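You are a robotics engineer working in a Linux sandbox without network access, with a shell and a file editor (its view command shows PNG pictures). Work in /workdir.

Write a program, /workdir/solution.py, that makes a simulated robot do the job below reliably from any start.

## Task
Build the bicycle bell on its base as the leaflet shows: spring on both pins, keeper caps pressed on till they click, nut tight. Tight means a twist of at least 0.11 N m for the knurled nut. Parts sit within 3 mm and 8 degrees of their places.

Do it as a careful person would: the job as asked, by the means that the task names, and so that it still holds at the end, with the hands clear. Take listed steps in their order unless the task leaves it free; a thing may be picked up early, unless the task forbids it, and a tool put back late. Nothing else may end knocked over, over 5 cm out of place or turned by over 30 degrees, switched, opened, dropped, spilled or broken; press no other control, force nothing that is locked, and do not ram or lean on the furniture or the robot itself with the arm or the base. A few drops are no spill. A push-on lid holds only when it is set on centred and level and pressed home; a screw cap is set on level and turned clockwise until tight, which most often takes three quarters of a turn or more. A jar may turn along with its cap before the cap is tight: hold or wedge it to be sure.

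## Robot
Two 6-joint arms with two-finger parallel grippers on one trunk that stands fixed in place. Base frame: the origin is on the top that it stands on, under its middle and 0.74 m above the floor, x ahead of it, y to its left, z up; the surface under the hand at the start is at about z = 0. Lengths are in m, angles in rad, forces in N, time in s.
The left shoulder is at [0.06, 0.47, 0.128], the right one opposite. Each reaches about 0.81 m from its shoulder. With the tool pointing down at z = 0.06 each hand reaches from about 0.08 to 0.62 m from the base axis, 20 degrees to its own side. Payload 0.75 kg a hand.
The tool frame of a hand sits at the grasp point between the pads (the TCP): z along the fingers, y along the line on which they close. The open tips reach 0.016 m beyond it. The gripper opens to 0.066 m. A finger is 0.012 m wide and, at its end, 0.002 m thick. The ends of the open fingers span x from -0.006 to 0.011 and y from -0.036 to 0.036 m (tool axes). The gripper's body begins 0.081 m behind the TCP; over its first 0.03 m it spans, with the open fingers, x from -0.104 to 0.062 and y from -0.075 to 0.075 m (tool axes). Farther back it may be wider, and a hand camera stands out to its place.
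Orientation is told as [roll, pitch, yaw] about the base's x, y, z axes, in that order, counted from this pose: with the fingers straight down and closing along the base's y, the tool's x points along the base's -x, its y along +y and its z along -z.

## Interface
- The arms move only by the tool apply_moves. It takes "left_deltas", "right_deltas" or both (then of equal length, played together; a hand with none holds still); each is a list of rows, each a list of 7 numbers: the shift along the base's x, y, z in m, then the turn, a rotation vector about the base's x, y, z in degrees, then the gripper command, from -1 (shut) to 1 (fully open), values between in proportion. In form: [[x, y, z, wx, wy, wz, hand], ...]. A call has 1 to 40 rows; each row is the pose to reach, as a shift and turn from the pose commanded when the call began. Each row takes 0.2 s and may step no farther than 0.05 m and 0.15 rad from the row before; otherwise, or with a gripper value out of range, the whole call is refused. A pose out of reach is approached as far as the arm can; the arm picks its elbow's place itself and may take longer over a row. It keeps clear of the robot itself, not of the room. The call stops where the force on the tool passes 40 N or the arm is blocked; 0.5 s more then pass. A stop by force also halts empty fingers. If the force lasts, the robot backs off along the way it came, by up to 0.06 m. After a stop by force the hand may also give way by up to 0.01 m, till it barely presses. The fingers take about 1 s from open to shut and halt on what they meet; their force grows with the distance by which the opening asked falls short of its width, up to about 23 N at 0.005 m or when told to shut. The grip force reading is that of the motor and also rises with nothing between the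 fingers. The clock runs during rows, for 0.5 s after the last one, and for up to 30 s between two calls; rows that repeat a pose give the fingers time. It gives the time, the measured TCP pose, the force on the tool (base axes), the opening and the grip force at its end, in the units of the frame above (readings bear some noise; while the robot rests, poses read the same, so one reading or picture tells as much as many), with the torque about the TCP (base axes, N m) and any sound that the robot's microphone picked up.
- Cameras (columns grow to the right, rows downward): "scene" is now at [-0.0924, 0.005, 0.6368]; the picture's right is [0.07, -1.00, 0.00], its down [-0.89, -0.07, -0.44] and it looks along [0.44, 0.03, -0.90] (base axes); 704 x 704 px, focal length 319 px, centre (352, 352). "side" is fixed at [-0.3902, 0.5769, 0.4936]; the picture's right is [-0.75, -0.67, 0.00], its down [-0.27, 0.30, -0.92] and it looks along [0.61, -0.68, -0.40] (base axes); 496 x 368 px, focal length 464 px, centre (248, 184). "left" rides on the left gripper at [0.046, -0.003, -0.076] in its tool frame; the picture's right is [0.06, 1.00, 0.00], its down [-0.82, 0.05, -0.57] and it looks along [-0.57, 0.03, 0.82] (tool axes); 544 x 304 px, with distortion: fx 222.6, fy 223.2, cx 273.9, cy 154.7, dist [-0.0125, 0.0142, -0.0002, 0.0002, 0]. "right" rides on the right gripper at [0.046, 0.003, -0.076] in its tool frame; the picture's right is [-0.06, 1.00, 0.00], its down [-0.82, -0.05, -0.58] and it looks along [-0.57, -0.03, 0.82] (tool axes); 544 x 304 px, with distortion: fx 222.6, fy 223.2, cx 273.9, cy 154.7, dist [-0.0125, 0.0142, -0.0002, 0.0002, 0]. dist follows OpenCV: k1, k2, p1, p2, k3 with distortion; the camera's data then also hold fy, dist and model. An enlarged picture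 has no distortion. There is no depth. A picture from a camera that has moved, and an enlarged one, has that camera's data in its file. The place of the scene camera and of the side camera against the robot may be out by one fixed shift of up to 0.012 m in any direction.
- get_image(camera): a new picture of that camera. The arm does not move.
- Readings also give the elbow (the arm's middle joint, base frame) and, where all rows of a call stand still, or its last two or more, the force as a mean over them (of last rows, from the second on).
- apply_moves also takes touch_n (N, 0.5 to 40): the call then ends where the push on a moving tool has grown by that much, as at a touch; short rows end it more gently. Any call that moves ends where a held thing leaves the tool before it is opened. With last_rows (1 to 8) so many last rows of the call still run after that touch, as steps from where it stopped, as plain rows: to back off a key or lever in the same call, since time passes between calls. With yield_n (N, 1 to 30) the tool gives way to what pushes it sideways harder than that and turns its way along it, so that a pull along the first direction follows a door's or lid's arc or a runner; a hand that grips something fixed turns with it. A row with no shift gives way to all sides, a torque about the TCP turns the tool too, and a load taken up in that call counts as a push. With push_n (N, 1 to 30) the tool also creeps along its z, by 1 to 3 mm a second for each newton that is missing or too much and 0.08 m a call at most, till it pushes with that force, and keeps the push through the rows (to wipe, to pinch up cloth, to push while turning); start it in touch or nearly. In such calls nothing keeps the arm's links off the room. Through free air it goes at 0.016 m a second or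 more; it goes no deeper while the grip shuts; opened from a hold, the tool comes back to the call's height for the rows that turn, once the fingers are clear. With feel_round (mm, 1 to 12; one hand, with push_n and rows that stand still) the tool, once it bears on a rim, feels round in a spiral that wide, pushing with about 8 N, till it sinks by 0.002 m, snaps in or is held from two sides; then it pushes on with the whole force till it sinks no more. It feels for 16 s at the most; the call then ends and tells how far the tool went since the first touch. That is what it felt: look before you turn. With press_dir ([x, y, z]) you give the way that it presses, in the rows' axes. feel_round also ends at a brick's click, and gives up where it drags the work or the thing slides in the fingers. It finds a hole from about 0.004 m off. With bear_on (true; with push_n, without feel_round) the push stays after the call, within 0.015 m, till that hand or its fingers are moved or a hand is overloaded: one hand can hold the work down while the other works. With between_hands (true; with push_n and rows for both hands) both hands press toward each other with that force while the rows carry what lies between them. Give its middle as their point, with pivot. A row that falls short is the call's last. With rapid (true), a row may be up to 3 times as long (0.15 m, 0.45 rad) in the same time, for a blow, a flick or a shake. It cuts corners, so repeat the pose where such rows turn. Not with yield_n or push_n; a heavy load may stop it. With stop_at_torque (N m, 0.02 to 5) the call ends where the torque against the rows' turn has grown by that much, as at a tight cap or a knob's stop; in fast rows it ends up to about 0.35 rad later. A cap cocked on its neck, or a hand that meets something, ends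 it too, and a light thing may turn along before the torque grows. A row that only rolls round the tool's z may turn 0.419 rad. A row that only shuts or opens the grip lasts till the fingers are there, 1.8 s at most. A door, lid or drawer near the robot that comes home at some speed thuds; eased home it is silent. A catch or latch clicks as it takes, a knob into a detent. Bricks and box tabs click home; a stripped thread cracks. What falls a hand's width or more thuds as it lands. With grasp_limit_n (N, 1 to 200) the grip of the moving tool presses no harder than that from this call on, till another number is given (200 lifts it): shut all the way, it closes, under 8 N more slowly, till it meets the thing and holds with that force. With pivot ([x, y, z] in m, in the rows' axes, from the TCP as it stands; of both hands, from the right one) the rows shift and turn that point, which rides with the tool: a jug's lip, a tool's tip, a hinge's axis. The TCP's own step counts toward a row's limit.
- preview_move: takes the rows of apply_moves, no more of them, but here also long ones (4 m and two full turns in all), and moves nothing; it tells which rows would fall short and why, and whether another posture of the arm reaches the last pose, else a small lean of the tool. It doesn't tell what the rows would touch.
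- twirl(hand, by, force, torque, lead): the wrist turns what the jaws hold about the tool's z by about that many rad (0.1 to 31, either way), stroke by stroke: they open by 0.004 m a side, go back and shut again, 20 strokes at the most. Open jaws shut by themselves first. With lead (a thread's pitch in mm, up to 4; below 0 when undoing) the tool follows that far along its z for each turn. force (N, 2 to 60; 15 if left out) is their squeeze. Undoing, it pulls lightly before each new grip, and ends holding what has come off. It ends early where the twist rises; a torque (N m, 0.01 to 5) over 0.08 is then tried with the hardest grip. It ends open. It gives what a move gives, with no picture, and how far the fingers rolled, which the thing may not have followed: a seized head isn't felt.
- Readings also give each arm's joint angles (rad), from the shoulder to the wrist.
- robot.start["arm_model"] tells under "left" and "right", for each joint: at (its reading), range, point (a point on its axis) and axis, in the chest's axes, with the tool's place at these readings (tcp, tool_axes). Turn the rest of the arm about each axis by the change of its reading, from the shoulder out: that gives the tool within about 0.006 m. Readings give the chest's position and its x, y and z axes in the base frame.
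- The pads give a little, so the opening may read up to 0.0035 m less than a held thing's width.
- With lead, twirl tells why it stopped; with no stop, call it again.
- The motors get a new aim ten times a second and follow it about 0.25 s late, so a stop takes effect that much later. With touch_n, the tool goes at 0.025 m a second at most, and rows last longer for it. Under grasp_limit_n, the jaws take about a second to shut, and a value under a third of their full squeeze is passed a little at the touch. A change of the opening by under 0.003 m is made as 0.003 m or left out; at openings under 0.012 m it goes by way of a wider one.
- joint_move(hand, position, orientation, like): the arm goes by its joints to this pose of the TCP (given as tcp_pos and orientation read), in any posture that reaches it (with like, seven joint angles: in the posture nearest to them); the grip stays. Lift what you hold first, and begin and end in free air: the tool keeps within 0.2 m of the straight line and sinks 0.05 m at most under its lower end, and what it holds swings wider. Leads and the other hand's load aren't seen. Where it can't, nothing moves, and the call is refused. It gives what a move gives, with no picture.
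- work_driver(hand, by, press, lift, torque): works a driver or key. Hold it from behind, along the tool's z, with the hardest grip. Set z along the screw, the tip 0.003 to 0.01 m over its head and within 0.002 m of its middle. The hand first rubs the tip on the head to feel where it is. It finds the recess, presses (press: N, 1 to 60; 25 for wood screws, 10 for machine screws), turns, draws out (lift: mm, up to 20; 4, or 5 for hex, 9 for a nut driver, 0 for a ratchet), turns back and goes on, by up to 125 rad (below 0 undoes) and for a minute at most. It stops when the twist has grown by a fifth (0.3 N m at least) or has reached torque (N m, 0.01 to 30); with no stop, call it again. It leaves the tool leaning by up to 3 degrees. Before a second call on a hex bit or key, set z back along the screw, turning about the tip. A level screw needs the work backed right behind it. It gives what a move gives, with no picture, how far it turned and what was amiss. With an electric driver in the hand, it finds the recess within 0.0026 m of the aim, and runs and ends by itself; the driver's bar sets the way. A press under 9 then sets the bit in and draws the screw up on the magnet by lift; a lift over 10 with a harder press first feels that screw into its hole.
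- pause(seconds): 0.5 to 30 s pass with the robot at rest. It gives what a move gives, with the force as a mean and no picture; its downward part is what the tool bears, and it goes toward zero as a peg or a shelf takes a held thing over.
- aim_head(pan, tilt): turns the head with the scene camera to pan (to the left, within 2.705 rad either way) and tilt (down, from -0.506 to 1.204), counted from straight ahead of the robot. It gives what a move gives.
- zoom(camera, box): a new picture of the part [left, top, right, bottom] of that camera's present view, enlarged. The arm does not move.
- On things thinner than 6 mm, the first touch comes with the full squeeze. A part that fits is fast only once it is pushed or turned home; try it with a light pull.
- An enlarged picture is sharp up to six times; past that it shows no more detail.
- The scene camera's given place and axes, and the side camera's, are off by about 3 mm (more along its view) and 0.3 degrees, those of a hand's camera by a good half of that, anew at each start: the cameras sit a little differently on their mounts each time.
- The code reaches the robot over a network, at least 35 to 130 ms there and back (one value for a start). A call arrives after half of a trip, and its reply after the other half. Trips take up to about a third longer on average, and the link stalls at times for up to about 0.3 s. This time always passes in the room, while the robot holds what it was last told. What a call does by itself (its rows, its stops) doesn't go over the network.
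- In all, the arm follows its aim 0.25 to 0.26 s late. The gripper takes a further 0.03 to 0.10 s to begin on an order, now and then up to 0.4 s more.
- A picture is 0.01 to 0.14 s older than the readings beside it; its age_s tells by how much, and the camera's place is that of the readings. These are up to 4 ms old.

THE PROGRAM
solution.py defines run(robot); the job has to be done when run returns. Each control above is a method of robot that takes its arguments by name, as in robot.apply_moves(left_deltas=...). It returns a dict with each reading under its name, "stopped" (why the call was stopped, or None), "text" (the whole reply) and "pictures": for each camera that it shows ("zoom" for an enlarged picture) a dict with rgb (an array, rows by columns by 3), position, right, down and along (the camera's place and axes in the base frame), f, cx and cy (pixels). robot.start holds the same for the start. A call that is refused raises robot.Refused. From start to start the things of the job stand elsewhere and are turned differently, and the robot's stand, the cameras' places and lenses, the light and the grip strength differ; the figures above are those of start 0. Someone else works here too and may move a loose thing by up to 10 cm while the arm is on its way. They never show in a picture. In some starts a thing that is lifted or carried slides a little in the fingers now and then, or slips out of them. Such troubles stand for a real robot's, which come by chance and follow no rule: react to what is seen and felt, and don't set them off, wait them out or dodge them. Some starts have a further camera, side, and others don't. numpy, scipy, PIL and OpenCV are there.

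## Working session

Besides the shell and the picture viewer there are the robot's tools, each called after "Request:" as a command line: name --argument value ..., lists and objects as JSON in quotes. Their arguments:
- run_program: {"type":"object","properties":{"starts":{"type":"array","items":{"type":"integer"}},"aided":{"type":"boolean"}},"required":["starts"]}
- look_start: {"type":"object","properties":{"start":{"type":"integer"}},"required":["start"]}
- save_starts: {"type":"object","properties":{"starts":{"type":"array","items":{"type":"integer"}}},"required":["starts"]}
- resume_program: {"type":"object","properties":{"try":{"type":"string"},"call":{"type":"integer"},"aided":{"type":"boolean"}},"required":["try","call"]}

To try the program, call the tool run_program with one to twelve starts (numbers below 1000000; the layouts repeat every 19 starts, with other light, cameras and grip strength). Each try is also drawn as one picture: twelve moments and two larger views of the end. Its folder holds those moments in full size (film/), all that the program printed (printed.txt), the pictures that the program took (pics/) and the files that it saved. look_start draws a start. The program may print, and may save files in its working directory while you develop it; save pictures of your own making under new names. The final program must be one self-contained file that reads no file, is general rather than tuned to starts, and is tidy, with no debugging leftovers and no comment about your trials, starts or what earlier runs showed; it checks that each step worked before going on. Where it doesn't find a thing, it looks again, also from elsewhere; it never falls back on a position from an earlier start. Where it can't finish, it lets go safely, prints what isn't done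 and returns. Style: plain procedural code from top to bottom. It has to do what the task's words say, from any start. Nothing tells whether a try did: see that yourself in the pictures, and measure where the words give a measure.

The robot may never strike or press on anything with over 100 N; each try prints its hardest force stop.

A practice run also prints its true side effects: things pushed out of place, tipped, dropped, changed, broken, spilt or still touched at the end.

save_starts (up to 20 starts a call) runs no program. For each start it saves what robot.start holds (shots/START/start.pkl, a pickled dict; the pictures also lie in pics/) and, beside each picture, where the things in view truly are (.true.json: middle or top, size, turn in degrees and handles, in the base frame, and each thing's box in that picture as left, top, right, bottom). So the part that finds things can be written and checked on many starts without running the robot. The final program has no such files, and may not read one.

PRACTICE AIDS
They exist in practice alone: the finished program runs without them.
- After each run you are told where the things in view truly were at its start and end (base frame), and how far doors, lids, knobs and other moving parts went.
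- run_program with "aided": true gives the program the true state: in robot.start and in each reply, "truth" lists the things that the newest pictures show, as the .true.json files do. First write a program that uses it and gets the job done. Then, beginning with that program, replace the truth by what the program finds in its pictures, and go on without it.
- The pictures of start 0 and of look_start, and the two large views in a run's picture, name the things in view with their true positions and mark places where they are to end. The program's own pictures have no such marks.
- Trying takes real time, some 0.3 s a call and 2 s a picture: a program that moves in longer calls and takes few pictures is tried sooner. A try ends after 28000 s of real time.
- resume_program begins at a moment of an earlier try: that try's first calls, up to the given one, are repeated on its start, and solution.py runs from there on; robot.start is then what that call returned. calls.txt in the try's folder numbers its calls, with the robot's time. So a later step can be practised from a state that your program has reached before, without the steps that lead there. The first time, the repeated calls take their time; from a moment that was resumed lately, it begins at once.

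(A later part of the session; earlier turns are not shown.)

```bash
cd /workdir; cat src/50_clear.py src/60_see.py
```

```text
# ---------------------------------------------------------------- keeping clear

BODY = np.array([[x, y, z] for x in (-106, 62) for y in (-75, 75) for z in (-175, -96)]) * MM
ARM_RADIUS = 0.05


def robot_shape(hands):
    """The mast and the arms' feet."""
    shape = new_shape(20)
    add_lathe(shape, 0, 0, [(52, 0), (52, 42), (40, 42), (40, 100)])
    add_solid(shape, np.r_[round_points(0, 0, 25, 90, 12), round_points(-130, 0, 25, 460, 12)])
    for hand in hands:
        add_lathe(shape, *hand["shoulder"][:2] / MM, [(112, 0), (112, 20), (75, 20), (75, 160)])
    return finish(shape)


def obstacles(placed):
    """Joins shapes, given with their frames, to one set of surface points and one of solids."""
    points, planes = [], []
    for shape, frame in placed:
        for solid in shape["solids"]:
            points.append(carry(frame, solid["skin"]))
            normals = solid["planes"][:, :3] @ frame[:3, :3].T
            planes.append(np.c_[normals, solid["planes"][:, 3] - normals @ frame[:3, 3]])
    starts = np.cumsum([0] + [len(item) for item in planes[:-1]])
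    return dict(points=np.concatenate(points), planes=np.concatenate(planes), starts=starts)


def room_for(blocks, points):
    """For each point, its distance from the nearest solid or from the table, rather too small than too large."""
    beyond = points @ blocks["planes"][:, :3].T + blocks["planes"][:, 3]
    return np.minimum(np.maximum.reduceat(beyond, blocks["starts"], axis=1).min(1), points[:, 2])


def clearance(blocks, frame, opening):
    """The room around the fingertips, and the room around the rest of the hand, at a grip frame."""
    local = carry(inverse(frame), blocks["points"])
    x, y, back = local[:, 0], np.abs(local[:, 1]) - opening / 2, -local[:, 2]
    finger = np.maximum.reduce([-back, back - 0.1, 0.1 * back - y, 0.92 * (y - 1.75 * MM - 0.42 * back),
                                0.98 * (x - 4.92 * MM - 0.21 * back), 0.94 * (-x - 4.92 * MM - 0.37 * back)])
    body = np.linalg.norm(np.maximum(BODY[0] - local, local - BODY[-1]).clip(0), axis=1)
    tips = np.r_[finger_corners(opening, -1, 0), finger_corners(opening, 1, 0)] * MM
    room = room_for(blocks, carry(frame, np.r_[tips, BODY]))
    return min(finger.min(), room[:8].min()), min(body.min(), room[8:].min())


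def arm_clearance(blocks, hand, angles):
    _, elbow, wrist = arm_pose(hand, angles)
    return room_for(blocks, np.linspace(wrist, elbow, 6)).min() - ARM_RADIUS


def raised(hand, angles, height):
    """The posture with the tool lifted to a height, drawn in as far as the reach asks."""
    frame = arm_pose(hand, angles)[0]
    frame[2, 3] = max(frame[2, 3], height)
    while arm_angles(hand, frame)[2] < 0.6:
        frame[:2, 3] -= 0.01 * unit(frame[:2, 3] - hand["shoulder"][:2])
    return arm_angles(hand, frame)


def along_route(stops, step, eased=False):
    """Postures along straight lines between the stops, at most step (rad) apart."""
    marks = np.r_[0, np.cumsum(np.abs(np.diff(stops, axis=0)).max(1) + 1e-6)]
    shares = np.linspace(0, 1, int((1.5 if eased else 1) * marks[-1] / step) + 3)
    if eased:
        shares = shares * shares * (3 - 2 * shares)
    return np.array([np.interp(shares * marks[-1], marks, column) for column in np.transpose(stops)]).T


def travel_room(blocks, hand, angles):
    frame = arm_pose(hand, angles)[0] @ pose(hand["tips"])
    room = min(*clearance(blocks, frame, hand["opening"]), arm_clearance(blocks, hand, angles))
    if hand["held"]:
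        load = np.concatenate([solid["corners"][::3] for solid in hand["held"]["shape"]["solids"]])
        room = min(room, room_for(blocks, carry(frame @ hand["hold"], load)).min())
    return room


def travel(blocks, hand, frame):
    """Takes the fingertips to a frame in free air, by the lowest route that keeps clear."""
    start, goal = arm_angles(hand, hand["read"]), arm_angles(hand, as_read(hand, frame))
    ends = np.array([travel_room(blocks, hand, start), travel_room(blocks, hand, goal)])
    levels = [arm_pose(hand, angles)[0][2, 3] for angles in (start, goal)]
    best = -math.inf, None
    for first, second in ((0, 0.02), (0.04, 0.04), (0.04, 0.1), (0.1, 0.04), (0.1, 0.1), (0.17, 0.1), (0.1, 0.17), (0.2, 0.2)):
        stops = [start, raised(hand, start, levels[0] + first), raised(hand, goal, levels[1] + second), goal]
        postures = along_route(stops, 0.05)
        apart = np.abs(postures[:, None] - [start, goal]).max(2)
        wanted = np.minimum((ends + 0.05 * apart).min(1) - 3 * MM, 0.04)
        score = min(travel_room(blocks, hand, angles) - room for angles, room in zip(postures, wanted))
        best = max(best, (score, stops), key=lambda item: item[0])
        if score >= 0:
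            break
    trace('  travel', hand['name'], first, second, best[0] * 1e3, ends * 1e3)
    commands, reach = [], norm(hand["read"][:2, 3] - hand["shoulder"][:2])
    postures = along_route(best[1], 0.12, eased=True)
    for share, angles in zip(np.linspace(0, 1, len(postures)), postures):
        tool = arm_pose(hand, angles)[0]
        sag = 0.085 * (norm(tool[:2, 3] - hand["shoulder"][:2]) - reach)
        lead = hand["lead"] * (1 - share * np.array([1, 1, 0, 1, 1, 1])) + [0, 0, sag, 0, 0, 0]
        commands.append(nudged(tool, lead))
    hand["lead"] = lead
    return send(hand, commands[1:] + commands[-1:])


def park(blocks, hand):
    if not hand["parked"]:
        travel(blocks, hand, pose([*hand["shoulder"][:2] + [0.2, 0], 0.23], DOWN))
        hand["parked"] = True

# ---------------------------------------------------------------- finding things

WORK_AREA = np.array([[-0.06, -0.52], [0.56, 0.52]])


def lens_of(picture, tool=np.eye(4)):
    """A camera's lens, and its place on the tool or in the room."""
    return dict(mount=inverse(tool) @ prepared(picture)["frame"], f=picture["f"], cx=picture["cx"], cy=picture["cy"],
                size=np.array(picture["rgb"].shape[1::-1]), table=None)


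def zoom_on(world, camera, points=None, spare=0.0):
    """An enlarged picture of the points and so much (m) around them, or the whole picture."""
    lens, hand = world["lenses"][camera], world["hands"].get(camera)
    mend = true_tool(hand) @ inverse(hand["read"]) if hand else pose(world["shift"])
    frame, size = mend @ (hand["read"] if hand else np.eye(4)) @ lens["mount"], lens["size"]
    low, high = np.zeros(2), size
    if points is not None:
        pixels = project(dict(lens, frame=frame), points).reshape(-1, 2)
        extra = spare * lens["f"] / norm(np.reshape(points, (-1, 3)).mean(0) - frame[:3, 3])
        low, high = (pixels.min(0) - extra).clip(0, size), (pixels.max(0) + extra).clip(0, size)
        sides = np.maximum(high - low, size / 6)
        low = ((low + high - sides) / 2).clip(0, size - sides)
        high = low + sides
    view = prepared(world["robot"].zoom(camera=camera, box=np.r_[low, high].round().astype(int).tolist())["pictures"]["zoom"])
    view.update(frame=mend @ view["frame"], camera=camera)
    return view


def ground(view, height=0.0):
    """Where each pixel's line of sight meets a level plane, and whether that is in the work area."""
    pixels = np.stack(np.meshgrid(*map(np.arange, view["rgb"].shape[1::-1])), -1)
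    points = at_height(view, pixels, height)
    inside = ((points[..., :2] > WORK_AREA[0]) & (points[..., :2] < WORK_AREA[1])).all(-1)
    return points, inside & ((points - view["frame"][:3, 3]) @ view["frame"][:3, 2] > 0)


def silhouette(view, placed, grow=0.0):
    """Mask of the pixels that the shapes cover, grown by so much (m)."""
    mask = np.zeros(view["rgb"].shape[:2], np.uint8)
    for shape, frame in placed:
        for solid in shape["solids"]:
            points = carry(frame, solid["skin"] if solid["radius"] > 0.1 else solid["corners"])
            depths = carry(inverse(view["frame"]), points)[:, 2]
            if (depths > 0.02).sum() > 2:
                hull = cv2.convexHull(project(view, points[depths > 0.02]).clip(-9000, 9000).round().astype(np.int32))
                cv2.fillConvexPoly(mask, hull, 1)
                cv2.polylines(mask, [hull], True, 1, int(2 * grow * view["f"] / depths[depths > 0.02].mean()) + 1)
    return mask > 0


def tones(view):
    """Logarithms of red over green, of blue over green, and of the brightness."""
    logs = np.log(view["smooth"] + 4.0)
    return np.dstack([logs[..., 0] - logs[..., 1], logs[..., 2] - logs[..., 1], np.log(view["smooth"].mean(2) + 4.0)])


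def learn_table(world, view):
    """Notes the table's colour in this camera; all other colours are told against it."""
    shades = tones(view)
    bare = ground(view)[1] & ~silhouette(view, standing(world)) & (shades[..., 0] > 0.1) & (shades[..., 2] > 3.8)
    lens = world["lenses"][view["camera"]]
    if bare.mean() > 0.05 or lens["table"] is None:
        lens["table"] = np.median(shades[bare], axis=0) if bare.any() else world["lenses"]["scene"]["table"]


def colour_mask(world, view, colour):
    red, blue, light = np.moveaxis(tones(view) - world["lenses"][view["camera"]]["table"], -1, 0)
    if colour == "red":
        return red > 0.4
    if colour == "blue":
        return (red < -0.45) & (blue > 0.5)
    if colour == "gold":
        return (blue < -0.42) & (red < 0.3)
    grey = (blue - red > 0.24) & (blue - red < 0.95) & (blue > 0.06)
    return grey & (light > -0.1) if colour == "white" else grey


def blobs(mask, smoothing=0):
    """The pixels of each patch of the mask, largest first."""
    mask = mask.astype(np.uint8)
    if smoothing:
        mask = cv2.morphologyEx(mask, cv2.MORPH_OPEN, np.ones((smoothing, smoothing), np.uint8))
    _, labels, stats, _ = cv2.connectedComponentsWithStats(mask)
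    order = [index for index in np.argsort(-stats[:, 4]) if index and stats[index, 4] > 5]
    return [np.argwhere(labels == index)[:, ::-1] for index in order[:30]]


def area_of(view, pixels):
    return len(pixels) * (norm(at_height(view, pixels.mean(0), 0.01) - view["frame"][:3, 3]) / view["f"]) ** 2


def standing(world, but=None):
    """All that is known to stand on the table, as shapes with their frames."""
    held = [hand["held"] for hand in world["hands"].values()] + [but]
    return world["fixed"] + [(part["shape"], part["frame"]) for part in world["parts"]
                             if part["frame"] is not None and not any(part is other for other in held)]


def find_leaflet(world, view):
    points, inside = ground(view)
    for pixels in blobs(colour_mask(world, view, "white") & inside & (points[..., 0] > 0.15), 3)[:3]:
        hull = cv2.convexHull(at_height(view, pixels, 0)[:, :2].astype(np.float32))
        hull = cv2.approxPolyDP(hull, 0.008, True)[:, 0]
        feet = [(a, b) for a, b in zip(hull, np.roll(hull, 1, 0)) if 0.3 < norm(a - b) < 0.5]
        if feet:
            first, second = min(feet, key=lambda ends: norm(ends[0] + ends[1]))
            inward = np.cross(UP, [*(first - second), 0])
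            inward *= np.sign(inward[:2] @ (first + second))
            return pose([*(first + second) / 2, 0], turn(UP * math.atan2(inward[1], inward[0])))
    return None


def find_stand(world, view):
    """The bell's frame, sought around each blue patch that may be the stand's block."""
    shape, best = stand_shape(), (None, 0.0)
    for pixels in blobs(colour_mask(world, view, "blue") & ground(view)[1] & ~silhouette(view, world["fixed"]), 3)[:3]:
        block = at_height(view, pixels.mean(0), 0.055)
        close = zoom_on(world, view["camera"], block, 0.115)
        guesses = [pose([*block[:2], DISH_HEIGHT]) @ spun(z=yaw) @ pose([-0.062, 0, 0]) for yaw in range(0, 360, 6)]
        best = max(best, locate(shape, guesses, [close], spread(20, 8, 0.3, 4), 0.025)[:2], key=lambda item: item[1])
    trace('stand', best[1])
    return best[0] if best[1] > 0.35 else None


def find_board(world, view, shape):
    """A board's frame, sought by the pattern of the things on it and checked by its edges."""
    mask = colour_mask(world, view, "grey") | colour_mask(world, view, "red")
    patches = blobs(mask & ground(view)[1] & ~silhouette(view, world["fixed"], 2 * MM))
    spots = [at_height(view, pixels.mean(0), 0.025)[:2] for pixels in patches if 4e-5 < area_of(view, pixels) < 2e-3]
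    guesses = []
    for first, second in itertools.permutations(spots, 2):
        for a, b in itertools.combinations(shape["marks"], 2):
            if abs(norm(first - second) - norm(a - b)) < 0.01:
                axes = turn(UP * (math.atan2(*(first - second)[::-1]) - math.atan2(*(a - b)[::-1])))
                frame = pose([*(first + second - axes[:2, :2] @ (a + b)) / 2, 0], axes)
                misses = np.linalg.norm((shape["marks"] @ axes[:2, :2].T + frame[:2, 3])[:, None] - spots, axis=2).min(1)
                guesses.append((np.exp(-(misses / 0.012) ** 2).sum(), frame))
    best, tried = (None, 0.0), []
    for score, guess in sorted(guesses, key=lambda item: -item[0]):
        if score > 2.2 and len(tried) < 4 and all(norm(gap(guess, other)[:3]) > 0.02 for other in tried):
            tried.append(guess)
            close = zoom_on(world, view["camera"], guess[:3, 3], 0.15)
            guesses = [guess @ spun(z=yaw) for yaw in (-4, -2, 0, 2, 4)]
            fit = locate(shape, guesses, [close], spread(10, 1, 0.2, 2), 0.015)
            trace('board', score, fit[1])
            best = max(best, (fit[0], fit[1] * score / 4), key=lambda item: item[1])
    return best[0] if best[1] > 0.2 else None


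def support_under(world, view, pixel):
    """The height of the level surface that a line of sight meets first: a board, the stand's plate or the table."""
    blocks = obstacles(world["fixed"])
    for height in (BOARD_TOP, 6 * MM):
        if room_for(blocks, at_height(view, [pixel], height + 6 * MM) - 8 * MM * UP)[0] < 0:
            return height
    return 0.0


def lying_poses(part):
    """The turns in which a part may have come to rest, in one list for each side that it may lie on."""
    if part["kind"] == "dome":
        return [[np.eye(4)] + [spun(z=yaw) @ spun(x=18) for yaw in range(0, 360, 45)]]
    if part["period"] < 90:
        return [[np.eye(4)], [spun(y=180)], [spun(z=yaw) @ spun(y=90) for yaw in range(0, 360, 20)]]
    rolls = (0, 45, -45, 90, -90) if part["kind"] == "rotor" else (0, 180) if part["period"] == 360 else (0, 60, -60)
    return [[spun(z=yaw) @ spun(x=roll) for yaw in range(0, part["period"], 12)] for roll in rolls]


def finger_cover(hand):
    return fingers_shape(hand["opening"]), grip_frame(hand), 1.0 * MM


def covers_for(world, view):
    """What may hide a loose part in this view: the stand, and the fingers before a hand's camera."""
    hand = world["hands"].get(view["camera"])
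    return [(world["stand"], world["bell"], MM)] + ([finger_cover(hand)] if hand else [])


def likeness(world, view, part, fit, covers):
    """How well a fit is borne out: by its edges, by its colour, and by other colours around it."""
    frame, match, _ = fit
    placed = [(part["shape"], frame)]
    seen = ~silhouette(view, [cover[:2] for cover in covers[1:]], MM)
    inside = silhouette(view, placed) & seen
    if inside.sum() < 20 or match == 0:
        return 0.0
    bore = part["shape"].get("bore")
    if bore and len(seen_edges(bore, frame, view, covers)[0]) > 20:
        match *= min(1.2, 0.4 + refine(bore, frame, [view], frame, spread(0.3, 0.3, 0.1, 0.1), covers, (1.5, 1.0))[1])
    colour = colour_mask(world, view, part["colour"])
    around = silhouette(view, placed, 3 * MM) & ~silhouette(view, placed, MM) & seen
    return match * min(1, 0.5 + colour[inside].mean()) * (1 - 0.3 * colour[around].sum() / max(1, around.sum()))


def identify(world, part, view, pixel):
    """Fits the part, in any way it may lie, to what shows at a pixel. Gives its frame and the likeness."""
    floor = support_under(world, view, pixel)
    close = zoom_on(world, view["camera"], at_height(view, pixel, floor + 0.01), part["radius"] + 0.015)
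    covers, reach, fits = covers_for(world, close), 0.004 + 0.5 * part["radius"], []
    depth = 12 if view["camera"] in world["hands"] else 4
    for turns in lying_poses(part):
        rises = [-carry(turned, part["corners"] - part["middle"])[:, 2].min() for turned in turns]
        guesses = [pose(at_height(view, pixel, floor + rise)) @ turned @ pose(-part["middle"]) for turned, rise in zip(turns, rises)]
        fits += fits_near(part["shape"], guesses, [close], spread(15, depth, 10, 12), reach, covers, 2)
    return max(((fit[0], likeness(world, close, part, fit, covers)) for fit in fits), key=lambda item: item[1])


def seek_in(world, part, view):
    """The best fit of a part among the patches of its colour that nothing known accounts for."""
    mask = colour_mask(world, view, part["colour"]) & ground(view, 0.01)[1]
    light = tones(view)[..., 2]
    for shape, frame in standing(world, part) + [cover[:2] for cover in covers_for(world, view)[1:]]:
        for solid in shape["solids"]:
            region = silhouette(view, [(dict(solids=[solid]), frame)], (3 if part["colour"] == "grey" else 1) * MM)
            if not solid.get("flat"):
                mask &= ~region
            elif part["colour"] == "grey" and shape is world["stand"] and region.any():
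                mask &= ~region | (light > np.median(light[region]) + 0.35)
    best = None, 0.0
    patches = blobs(cv2.morphologyEx(mask.astype(np.uint8), cv2.MORPH_CLOSE, np.ones((3, 3), np.uint8)), 2)
    for pixels in [pixels for pixels in patches if 0.15 < area_of(view, pixels) / part["radius"] ** 2 < 5][:5]:
        fit = identify(world, part, view, pixels.mean(0))
        trace('  seek', part['name'], view['camera'], at_height(view, pixels.mean(0), .01) * 1e3, area_of(view, pixels) / part["radius"] ** 2, fit[1])
        best = max(best, fit, key=lambda item: item[1])
    return best


def whole_table(world):
    return zoom_on(world, "scene", [[x, y, 0] for x in WORK_AREA[:, 0] for y in WORK_AREA[:, 1]])


def table_views(world):
    """The work area in three overlapping pictures of the scene camera."""
    return [zoom_on(world, "scene", [[x, y + side, 0] for x in WORK_AREA[:, 0] for side in (-0.19, 0.19)])
            for y in (0, 0.32, -0.32)]
```

```bash
cd /workdir; cat src/70_plan.py; for f in dev/base.py dev/fake.py dev/surv.py dev/plan.py dev/rec.py solution.py; do echo "#### $f"; cat $f; done
```

```text
# ---------------------------------------------------------------- choosing hands and grips

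HOVER = 0.035
TILTS = (0, 12, -12, 24, -24, 36, -36, 48, -48)


def seat_of(world, part):
    """The frame in which a part is to end."""
    if part["kind"] == "spring":
        first = carry(part["host"]["frame"], np.array([*PIN_ON_LEVER, 3.1]) * MM)
        second = carry(world["bell"], np.array([*SPRING_PIN, 3.1]) * MM)
        return pose([*(first + second)[:2] / 2, second[2]], turn(UP * math.atan2(*(second - first)[1::-1])))
    return (part["host"]["frame"] if part["host"] else world["bell"]) @ pose(np.array(part["seat"]) * MM)


def hover_over(world, part):
    """How far above its seat a part is brought first: well over the post."""
    return max(part["entry"] + 0.025, DISH_HEIGHT + POST_HEIGHT + 0.015 - seat_of(world, part)[2, 3])


def wide_opening(part):
    return part["width"] + 0.010


def release_opening(part):
    return max(part["width"] + 0.005, 0.0125)


def grip_on(part, yaw, tilt, roll=0.0, along=0.0, shallow=0.0):
    """A grip frame in the part's frame. A tilted hand holds with the lower corners of its fingertips."""
    sine, cosine = abs(math.sin(math.radians(tilt))), abs(math.cos(math.radians(tilt)))
    aside = 2.5 * MM * np.clip(math.sin(math.radians(2 * tilt)) / 0.75, -1, 1)
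    deepest = part["band"] - part["floor"] - shallow
    depth = np.clip((deepest - (4.92 * MM - abs(aside)) * sine) / max(cosine, 0.1), min(deepest, 1.2 * MM), deepest)
    return pose([along, 0, part["band"]]) @ spun(z=yaw) @ spun(x=roll) @ spun(y=tilt) @ pose(rotation=DOWN) @ pose([aside, 0, depth])


def grips_for(part, tilts=TILTS):
    """The ways of holding a part, each with its cost, its yaw and its tilt."""
    if part["kind"] == "spring":
        styles = [(0, roll, along, 0) for roll in (0, 10, -10, 17, -17, 24, -24) for along in (0, 5 * MM, -5 * MM)]
    else:
        styles = [(yaw, 0, 0, shallow) for yaw in np.arange(0, max(1, part["period"] - 2), 15)
                  for shallow in ((0, 2.2 * MM) if part["kind"] == "ring" else (0,))]
    return [((tilt / 35) ** 2 + (roll / 30) ** 2 + 60 * abs(along) + 300 * shallow, yaw, tilt,
             grip_on(part, yaw, tilt, roll, along, shallow)) for tilt in tilts for yaw, roll, along, shallow in styles]


def alike_turns(part):
    return [spun(z=yaw) for yaw in np.arange(0, 359, part["period"] or 15)]


def reach_cost(hand, frame, rise):
    """The strain of working at a frame that is approached from so far above."""
    top = arm_angles(hand, as_read(hand, shifted(frame, rise * UP)))
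    return strain(hand, arm_angles(hand, as_read(hand, frame))) if top[2] > 0.5 and top[4] > 0.3 else math.inf


def room_cost(blocks, hand, frame, opening, back, distance):
    """The cost of the tightest place on the way to a frame."""
    cost = 0.0
    for step in (3 * MM, 0.4 * distance, distance):
        tips, body = clearance(blocks, shifted(frame, step * back), opening)
        if tips < 1.6 * MM or body < 4 * MM:
            return math.inf
        cost = max(cost, 400 * max(0, 4 * MM - tips) + 50 * max(0, 0.025 - body))
    return cost if arm_clearance(blocks, hand, arm_angles(hand, as_read(hand, frame))) > 0 else math.inf


def approach(world, blocks, hand, frame, opening, slanted):
    """The cost and the way of coming to a frame on the table: from above, or else along the fingers."""
    if clearance(blocks, frame, opening)[0] > 0.1 * MM:
        ways = [(0.0, UP, HOVER), (0.5, -frame[:3, 2], 2 * HOVER)]
        for extra, back, distance in ways[:2 if slanted else 1]:
            eyes = [carry(shifted(frame, step * back) @ pose(-hand["tips"]), world["lenses"][hand["name"]]["mount"][:3, 3])
                    for step in (0.01, distance)]
            cost = room_cost(blocks, hand, frame, opening, back, distance)
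            if cost < math.inf and not any(hidden(world["stand"], world["bell"], eye, frame[None, :3, 3], 4 * MM)[0] for eye in eyes):
                return cost + extra, back, distance
    return math.inf, None, None


def cheapest(options, finish_cost, bound=math.inf):
    """The best of (cost, choice) options once finish_cost(choice) has added the rest of each cost."""
    best = bound, None
    for cost, choice in sorted(options, key=lambda item: item[0]):
        if cost >= best[0]:
            break
        rest, result = finish_cost(choice)
        if cost + rest < best[0]:
            best = cost + rest, result
    return best if best[1] is not None else (math.inf, None)


def plan_pick(world, blocks, hand, part, grip, bound=math.inf):
    def finish_cost(turned):
        frame = part["frame"] @ turned @ grip
        if clearance(obstacles([(part["shape"], part["frame"])]), frame, part["width"] + 2 * MM)[0] < 0:
            return math.inf, None
        cost, back, distance = approach(world, blocks, hand, frame, wide_opening(part), not part["rest"])
        return cost, dict(hand=hand, grip=turned @ grip, turned=turned, back=back, distance=distance)

    frames = [(turned, part["frame"] @ turned @ grip) for turned in alike_turns(part)]
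    return cheapest([(reach_cost(hand, frame, HOVER), turned) for turned, frame in frames if frame[2, 2] < -0.55],
                    finish_cost, bound)


def plan_seat(world, blocks, hand, part, grip, bound=math.inf):
    """The cost of seating a part that is held by this grip, and the turn in which to do it."""
    seat, rise, options = seat_of(world, part), hover_over(world, part), []
    for turned in alike_turns(part):
        frame = shifted(seat @ turned @ grip, part["entry"] * UP)
        sideways = abs(frame[:3, 1] @ world["bell"][:3, 0])
        options.append((reach_cost(hand, frame, rise - part["entry"]) + (3 * (1 - sideways) if part["kind"] == "dome" else 0), turned))
    return cheapest(options, lambda turned: (room_cost(blocks, hand, seat @ turned @ grip, release_opening(part), UP, rise), turned), bound)


def plan_direct(world, part):
    """The best hand and grip for taking a part from where it lies straight to its seat."""
    around, others = obstacles(standing(world)), obstacles(standing(world, part))

    def finish_cost(choice):
        hand, grip = choice
        seat_cost, turned = plan_seat(world, others, hand, part, grip)
        pick_cost, plan = plan_pick(world, around, hand, part, grip) if seat_cost < math.inf else (math.inf, None)
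        return seat_cost + pick_cost, plan and dict(plan, seat_turn=turned @ inverse(plan["turned"]))

    grips = grips_for(part, (0,) if part["kind"] == "nut" else TILTS)
    return cheapest([(cost, (hand, grip)) for hand in world["hands"].values() for cost, _, _, grip in grips], finish_cost, 9)


def free_spots(world, blocks, part):
    """Level places with room for a part, those first that both hands reach."""
    grid = np.array([[x, y, z] for x in np.arange(0.08, 0.46, 0.02) for y in np.arange(-0.3, 0.31, 0.02) for z in (0, BOARD_TOP)])
    ring = round_points(0, 0, part["radius"] + 0.012, 0, 12)
    spots = []
    for spot in grid:
        solid_below = spot[2] == 0 or room_for(blocks, spot + ring - 3 * MM * UP).max() < 0
        if solid_below and room_for(blocks, spot + np.r_[ring, 0.5 * ring] + 4 * MM * UP).min() > 2 * MM:
            far = max(norm((spot - hand["shoulder"])[:2]) for hand in world["hands"].values())
            room = room_for(blocks, spot + np.array([[0, 0, 0.07], [0, 0, 0.11]])).min()
            spots.append((20 * max(0, far - 0.53) + 15 * max(0, 0.07 - room) + 5 * max(0, 0.11 - norm((spot - world["bell"][:3, 3])[:2])), spot))
    chosen = []
    for cost, spot in sorted(spots, key=lambda item: item[0]):
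        if len(chosen) < 5 and all(norm(spot - other) > 0.05 for _, other in chosen):
            chosen.append((cost, spot))
    return chosen


def plan_relay(world, part):
    """The best way of setting a part down elsewhere: upright, or on its side if it lies upside down."""
    around, others = obstacles(standing(world)), obstacles(standing(world, part))
    spots, lean = free_spots(world, others, part), lean_of(part["frame"])
    tilts = (128, -128, 140, -140) if lean > 135 else TILTS + (60, -60, 72, -72)

    def finish_cost(choice):
        hand, yaw, tilt, grip = choice
        pick_cost, plan = plan_pick(world, around, hand, part, grip)
        if plan is None:
            return math.inf, None
        options = []
        for (spot_cost, spot), heading, rest in itertools.product(spots, range(0, 360, 20), (0, 10, 20)):
            ending = -math.copysign(rest + (90 if lean > 135 else 0), tilt)
            turned = spun(z=heading) @ spun(y=ending) @ spun(z=-yaw)
            corners = carry(turned, part["corners"] - part["middle"])
            place = pose(spot - corners[:, 2].min() * UP) @ turned @ pose(-part["middle"])
            options.append((spot_cost + rest / 12 + reach_cost(hand, place @ grip, HOVER), place))
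        place_cost, place = cheapest(options, lambda place: (approach(world, others, hand, place @ grip, wide_opening(part), False)[0], place))
        return pick_cost + place_cost, place is not None and dict(plan, place=place @ inverse(plan["turned"])) or None

    options = [(0.3 * cost, (hand, yaw, tilt, grip)) for hand in world["hands"].values() for cost, yaw, tilt, grip in grips_for(part, tilts)]
    return cheapest(options, finish_cost)
#### dev/base.py
import sys,glob,pickle,json,time
sys.path.insert(0,'/workdir/dev')
from mont import mont
for _f in sorted(glob.glob('/workdir/src/*.py')): exec(compile(open(_f).read(),_f,'exec'))
np.set_printoptions(precision=3,suppress=True,linewidth=170)
def overlay(view,items,covers=(),k=2,crop=None):
    im=cv2.resize(view['rgb'],None,fx=k,fy=k,interpolation=cv2.INTER_CUBIC)
    for j,(shape,frame) in enumerate(items):
        _,_,px,_=seen_edges(shape,frame,view,covers)
        for u,v in px: cv2.circle(im,(int(((u+.5)*k-.5)*16),int(((v+.5)*k-.5)*16)),12,[(0,255,0),(255,0,255),(0,255,255),(255,255,0)][j%4],-1,cv2.LINE_AA,4)
    return im
def loadpic(f):
    c=json.load(open(f.replace('.png','.json'))); c={k:(np.array(v) if isinstance(v,list) else v) for k,v in c.items()}
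    c['rgb']=cv2.imread(f)[...,::-1].copy(); return prepared(c)
DEBUG=None
def trace(*a):
    if DEBUG: print(*[np.round(x,2) if isinstance(x,(np.ndarray,float)) else x for x in a],file=DEBUG,flush=True)
#### dev/fake.py
import pickle,glob,cv2,numpy as np
class Fake:
    """offline robot: scene zoom from the 6x mosaic of the parked survey"""
    def __init__(s,n):
        o=pickle.load(open(glob.glob(f'/workdir/runs/01[34]_start{n}/out.pkl')[0],'rb')); s.scene=o['scene']; s.start=dict(o['start']); s.pics=0
        s.truth=pickle.load(open(f'/workdir/shots/{n}/start.pkl','rb')).get('truth') 
        import json
        T={}
        for f in glob.glob(f'/workdir/shots/{n}/pics/*.true.json'):
            for t in json.load(open(f))['things']: T[(t['name'],tuple(t['centre']))]=t
        for t in o['truth'] or []: T[(t['name'],tuple(t['centre']))]=t
        s.truth=list(T.values())
        uv=np.array([t[0] for t in o['tiles']]); s.lo=uv.min(0); n=(uv.max(0)-s.lo)//118+1
        s.lo=s.lo-118; n=n+2
        s.big=cv2.warpAffine(s.scene['rgb'],np.array([[704/118,0,(.5-s.lo[0])*704/118-.5],[0,704/118,(.5-s.lo[1])*704/118-.5]]),(n[0]*704,n[1]*704),flags=cv2.INTER_CUBIC)
        for (u,v),p in o['tiles']:
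            a,b=(u-s.lo[0])//118*704,(v-s.lo[1])//118*704; s.big[b:b+704,a:a+704]=cv2.imdecode(p['rgb'],1)
        (u,v),p=o['tiles'][0]; s.k=p['f']/s.scene['f']; s.cx=p['cx']+704; s.cy=p['cy']+704; s.p=p
    def get_image(s,camera): s.pics+=1; return dict(pictures={camera:dict(s.scene)})
    def aim_head(s,**k): pass
    def zoom(s,camera,box):
        s.pics+=1; l,t,r,b=box; z=704/max(r-l,b-t); m=z/s.k; x0=(l-s.lo[0])*s.k; y0=(t-s.lo[1])*s.k
        src=s.big if m>.7 else cv2.GaussianBlur(s.big,(0,0),.35/m)
        im=cv2.warpAffine(src,np.array([[m,0,(.5-x0)*m-.5],[0,m,(.5-y0)*m-.5]]),(round((r-l)*z),round((b-t)*z)),flags=cv2.INTER_LINEAR)
        return dict(pictures=dict(zoom=dict(s.p,rgb=im,f=s.p['f']*m,cx=(s.cx-x0)*m,cy=(s.cy-y0)*m)))
#### dev/surv.py
exec(open('/workdir/dev/base.py').read())
from fake import Fake
DEBUG=open('/tmp/dbg%s.txt'%sys.argv[1],'w'); OUT={}
for n in eval(sys.argv[2]):
    t0=time.time(); trace('=====',n); r=Fake(n); H={k:new_hand(r,k) for k in('left','right')}
    w=dict(robot=r,hands=H,lenses=dict(scene=lens_of(r.scene)),shift=np.zeros(3),fixed=[(robot_shape(H.values()),np.eye(4))],parts=parts_in_order(),stand=stand_shape(),leaflet=leaflet_shape())
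    v=whole_table(w); learn_table(w,v); L=find_leaflet(w,v)
    if L is not None: w['fixed'].append((w['leaflet'],L))
    S=find_stand(w,v); s='%d '%n
    if S is None: print(n,'no stand'); continue
    w['shift'][2]=DISH_HEIGHT-S[2,3]; S[2,3]=DISH_HEIGHT; w['fixed'].append((w['stand'],S)); w['bell']=S; v=whole_table(w)
    T={t['name']:t for t in r.truth}
    if 0: s+='L%.0f '%(norm(carry(L,[.0965,0,0])[:2]-T['leaflet']['centre'][:2])*1e3)
    Bs=[]
    for sh,nm in((gear_board_shape(),'gear board'),(dome_board_shape(),'dome board')):
        B=find_board(w,v,sh); Bs.append(B)
        if B is None: s+='NOBOARD '; continue
        w['fixed'].append((sh,B))
    for p in w['parts']:
        if p['rest'] and Bs[p['rest'][0]] is not None: p['frame']=Bs[p['rest'][0]]@pose(np.array(p['rest'][1:])*MM)
    V=table_views(w)
    for p in w['parts']:
        if p['frame'] is None:
            F,k=max((seek_in(w,p,u) for u in V),key=lambda i:i[1]); t=[T[k] for k in T if p['name'].split()[-1] in k and 'board' not in k][0]
            if F is None: s+='| %s none '%p['name']; continue
            p['frame']=F if k>.25 else None; s+='| %s %.2f %s %.0f/%d '%(p['name'],k,np.round((carry(F,p['middle'])-t['centre'])*1e3),lean_of(F),t['tilt'])
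    print(s,'%.0fs %dp'%(time.time()-t0,r.pics),flush=True); pickle.dump(dict(S=S,L=L,B=Bs,P=[p['frame'] for p in w['parts']]),open(f'/workdir/dev/w{n}.pkl','wb'))
#### dev/plan.py
exec(open('/workdir/dev/base.py').read())
from fake import Fake
def offline(n):
    r=Fake(n); H={k:new_hand(r,k) for k in('left','right')}; D=pickle.load(open(f'/workdir/dev/w{n}.pkl','rb')); st=pickle.load(open(f'/workdir/shots/{n}/start.pkl','rb'))
    w=dict(robot=r,hands=H,lenses={k:lens_of(st['pictures'][k],new_hand(type('R',(),dict(start=st)),k)['read']) for k in H},fixed=[(robot_shape(H.values()),np.eye(4))],parts=parts_in_order(),stand=stand_shape(),bell=D['S'])
    w['fixed']+=[(w['stand'],D['S']),(gear_board_shape(),D['B'][0]),(dome_board_shape(),D['B'][1])]+([(leaflet_shape(),D['L'])] if D['L'] is not None else [])
    T={t['name'].split()[-1]:t for t in r.truth}
    for p,F in zip(w['parts'],D['P']):
        t=T[p['kind']]
        if F is None or (p['kind']=='nut' and t['tilt']==0): F=pose([*(t['centre'][:2]+D['B'][0][:2,3]-[u for u in r.truth if u['name']=='gear board'][0]['centre'][:2]),t['foot_top_z'][0]])@spun(z=t['yaw'])
        if not p['rest']: F[2,3]+=t['foot_top_z'][0]-carry(F,p['corners'])[:,2].min()
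        p['frame']=F
    return w
if __name__=='__main__':
  for n in eval(sys.argv[1]):
    w=offline(n); t0=time.time(); s='%d:'%n
    for p in w['parts']:
        for k in range(4):
            c,pl=plan_direct(w,p)
            def desc(pl): 
                G=pl['grip']; return '%s%s%.0f%s'%(p['kind'][:2],pl['hand']['name'][0].upper(),np.degrees(math.atan2(G[2,0],-G[2,2])),('r%.0f'%np.degrees(math.asin(G[2,1])) if abs(G[2,1])>.01 else '')+('s' if pl['back'][2]<.999 else ''))
            if pl: s+=' %s(%.1f)'%(desc(pl),c); break
            c,pl=plan_relay(w,p)
            if not pl: s+=' %s-FAIL'%p['kind']; break
            s+=' [%s(%.1f)>%s]'%(desc(pl),c,np.round(pl['place'][:3,3]*100).astype(int)); F=pl['place']
            z=F[:3,2]; z2=UP if z[2]>.7 else unit(z*[1,1,0]); F=pose(F[:3,3],turn(unit(np.cross(z,z2))*math.acos(min(1,z@z2)))@F[:3,:3]); F[2,3]+=carry(pl['place'],p['corners'])[:,2].min()-carry(F,p['corners'])[:,2].min(); p['frame']=F
        p['frame']=seat_of(w,p)
    print(s,'%.0fs'%(time.time()-t0),flush=True)
#### dev/rec.py
import pickle,time
class Rec:
    """wraps robot, records calls (without pictures)"""
    def __init__(s,r): s.r=r; s.start=r.start; s.Refused=r.Refused; s.log=[]; s.n=0
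    def __getattr__(s,n):
        def f(**k):
            x=getattr(s.r,n)(**k); s.n+=1
            s.log.append((n,k,{a:b for a,b in x.items() if a!='pictures'})); return x
        return f
#### solution.py
exec(open('/workdir/dev/base.py').read())
def run(robot):
    H={n:new_hand(robot,n) for n in('left','right')}; B=obstacles([(robot_shape(H.values()),np.eye(4))])
    for h in H.values(): park(B,h)
    robot.aim_head(pan=0,tilt=1.15)
    r=robot.get_image(camera='scene'); W=prepared(r['pictures']['scene']); out=dict(scene=r['pictures']['scene'],truth=r.get('truth'),start={k:v for k,v in robot.start.items() if k!='pictures'},tiles=[])
    px=project(W,np.array([[x,y,0] for x in(-.05,.55) for y in(-.42,.42)])); lo=px.min(0).astype(int); hi=px.max(0).astype(int)
    for v in range(lo[1],hi[1],118):
        for u in range(lo[0],hi[0],118):
            p=robot.zoom(camera='scene',box=[u,v,u+118,v+118])['pictures']['zoom']; p['rgb']=cv2.imencode('.png',p['rgb'])[1]; out['tiles'].append(((u,v),p))
    print(len(out['tiles']),p['f'],p['cx'],u,W['f'])
    if robot.start['left_tcp_pos'][1]>.2:
      h=H['left']
      for T in ([.085,.0,.02],[.06,.03,.02],[.0,.06,.02]):
        s=gap(h['command'],pose(T,spun(z=0)[:3,:3]@DOWN)); print(robot.preview_move(left_deltas=[[*(s[:3]*[1,1,0]),0,0,0,1],[*s[:3],0,0,0,1]])['text'][:500])
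    pickle.dump(out,open('out.pkl','wb'))
```

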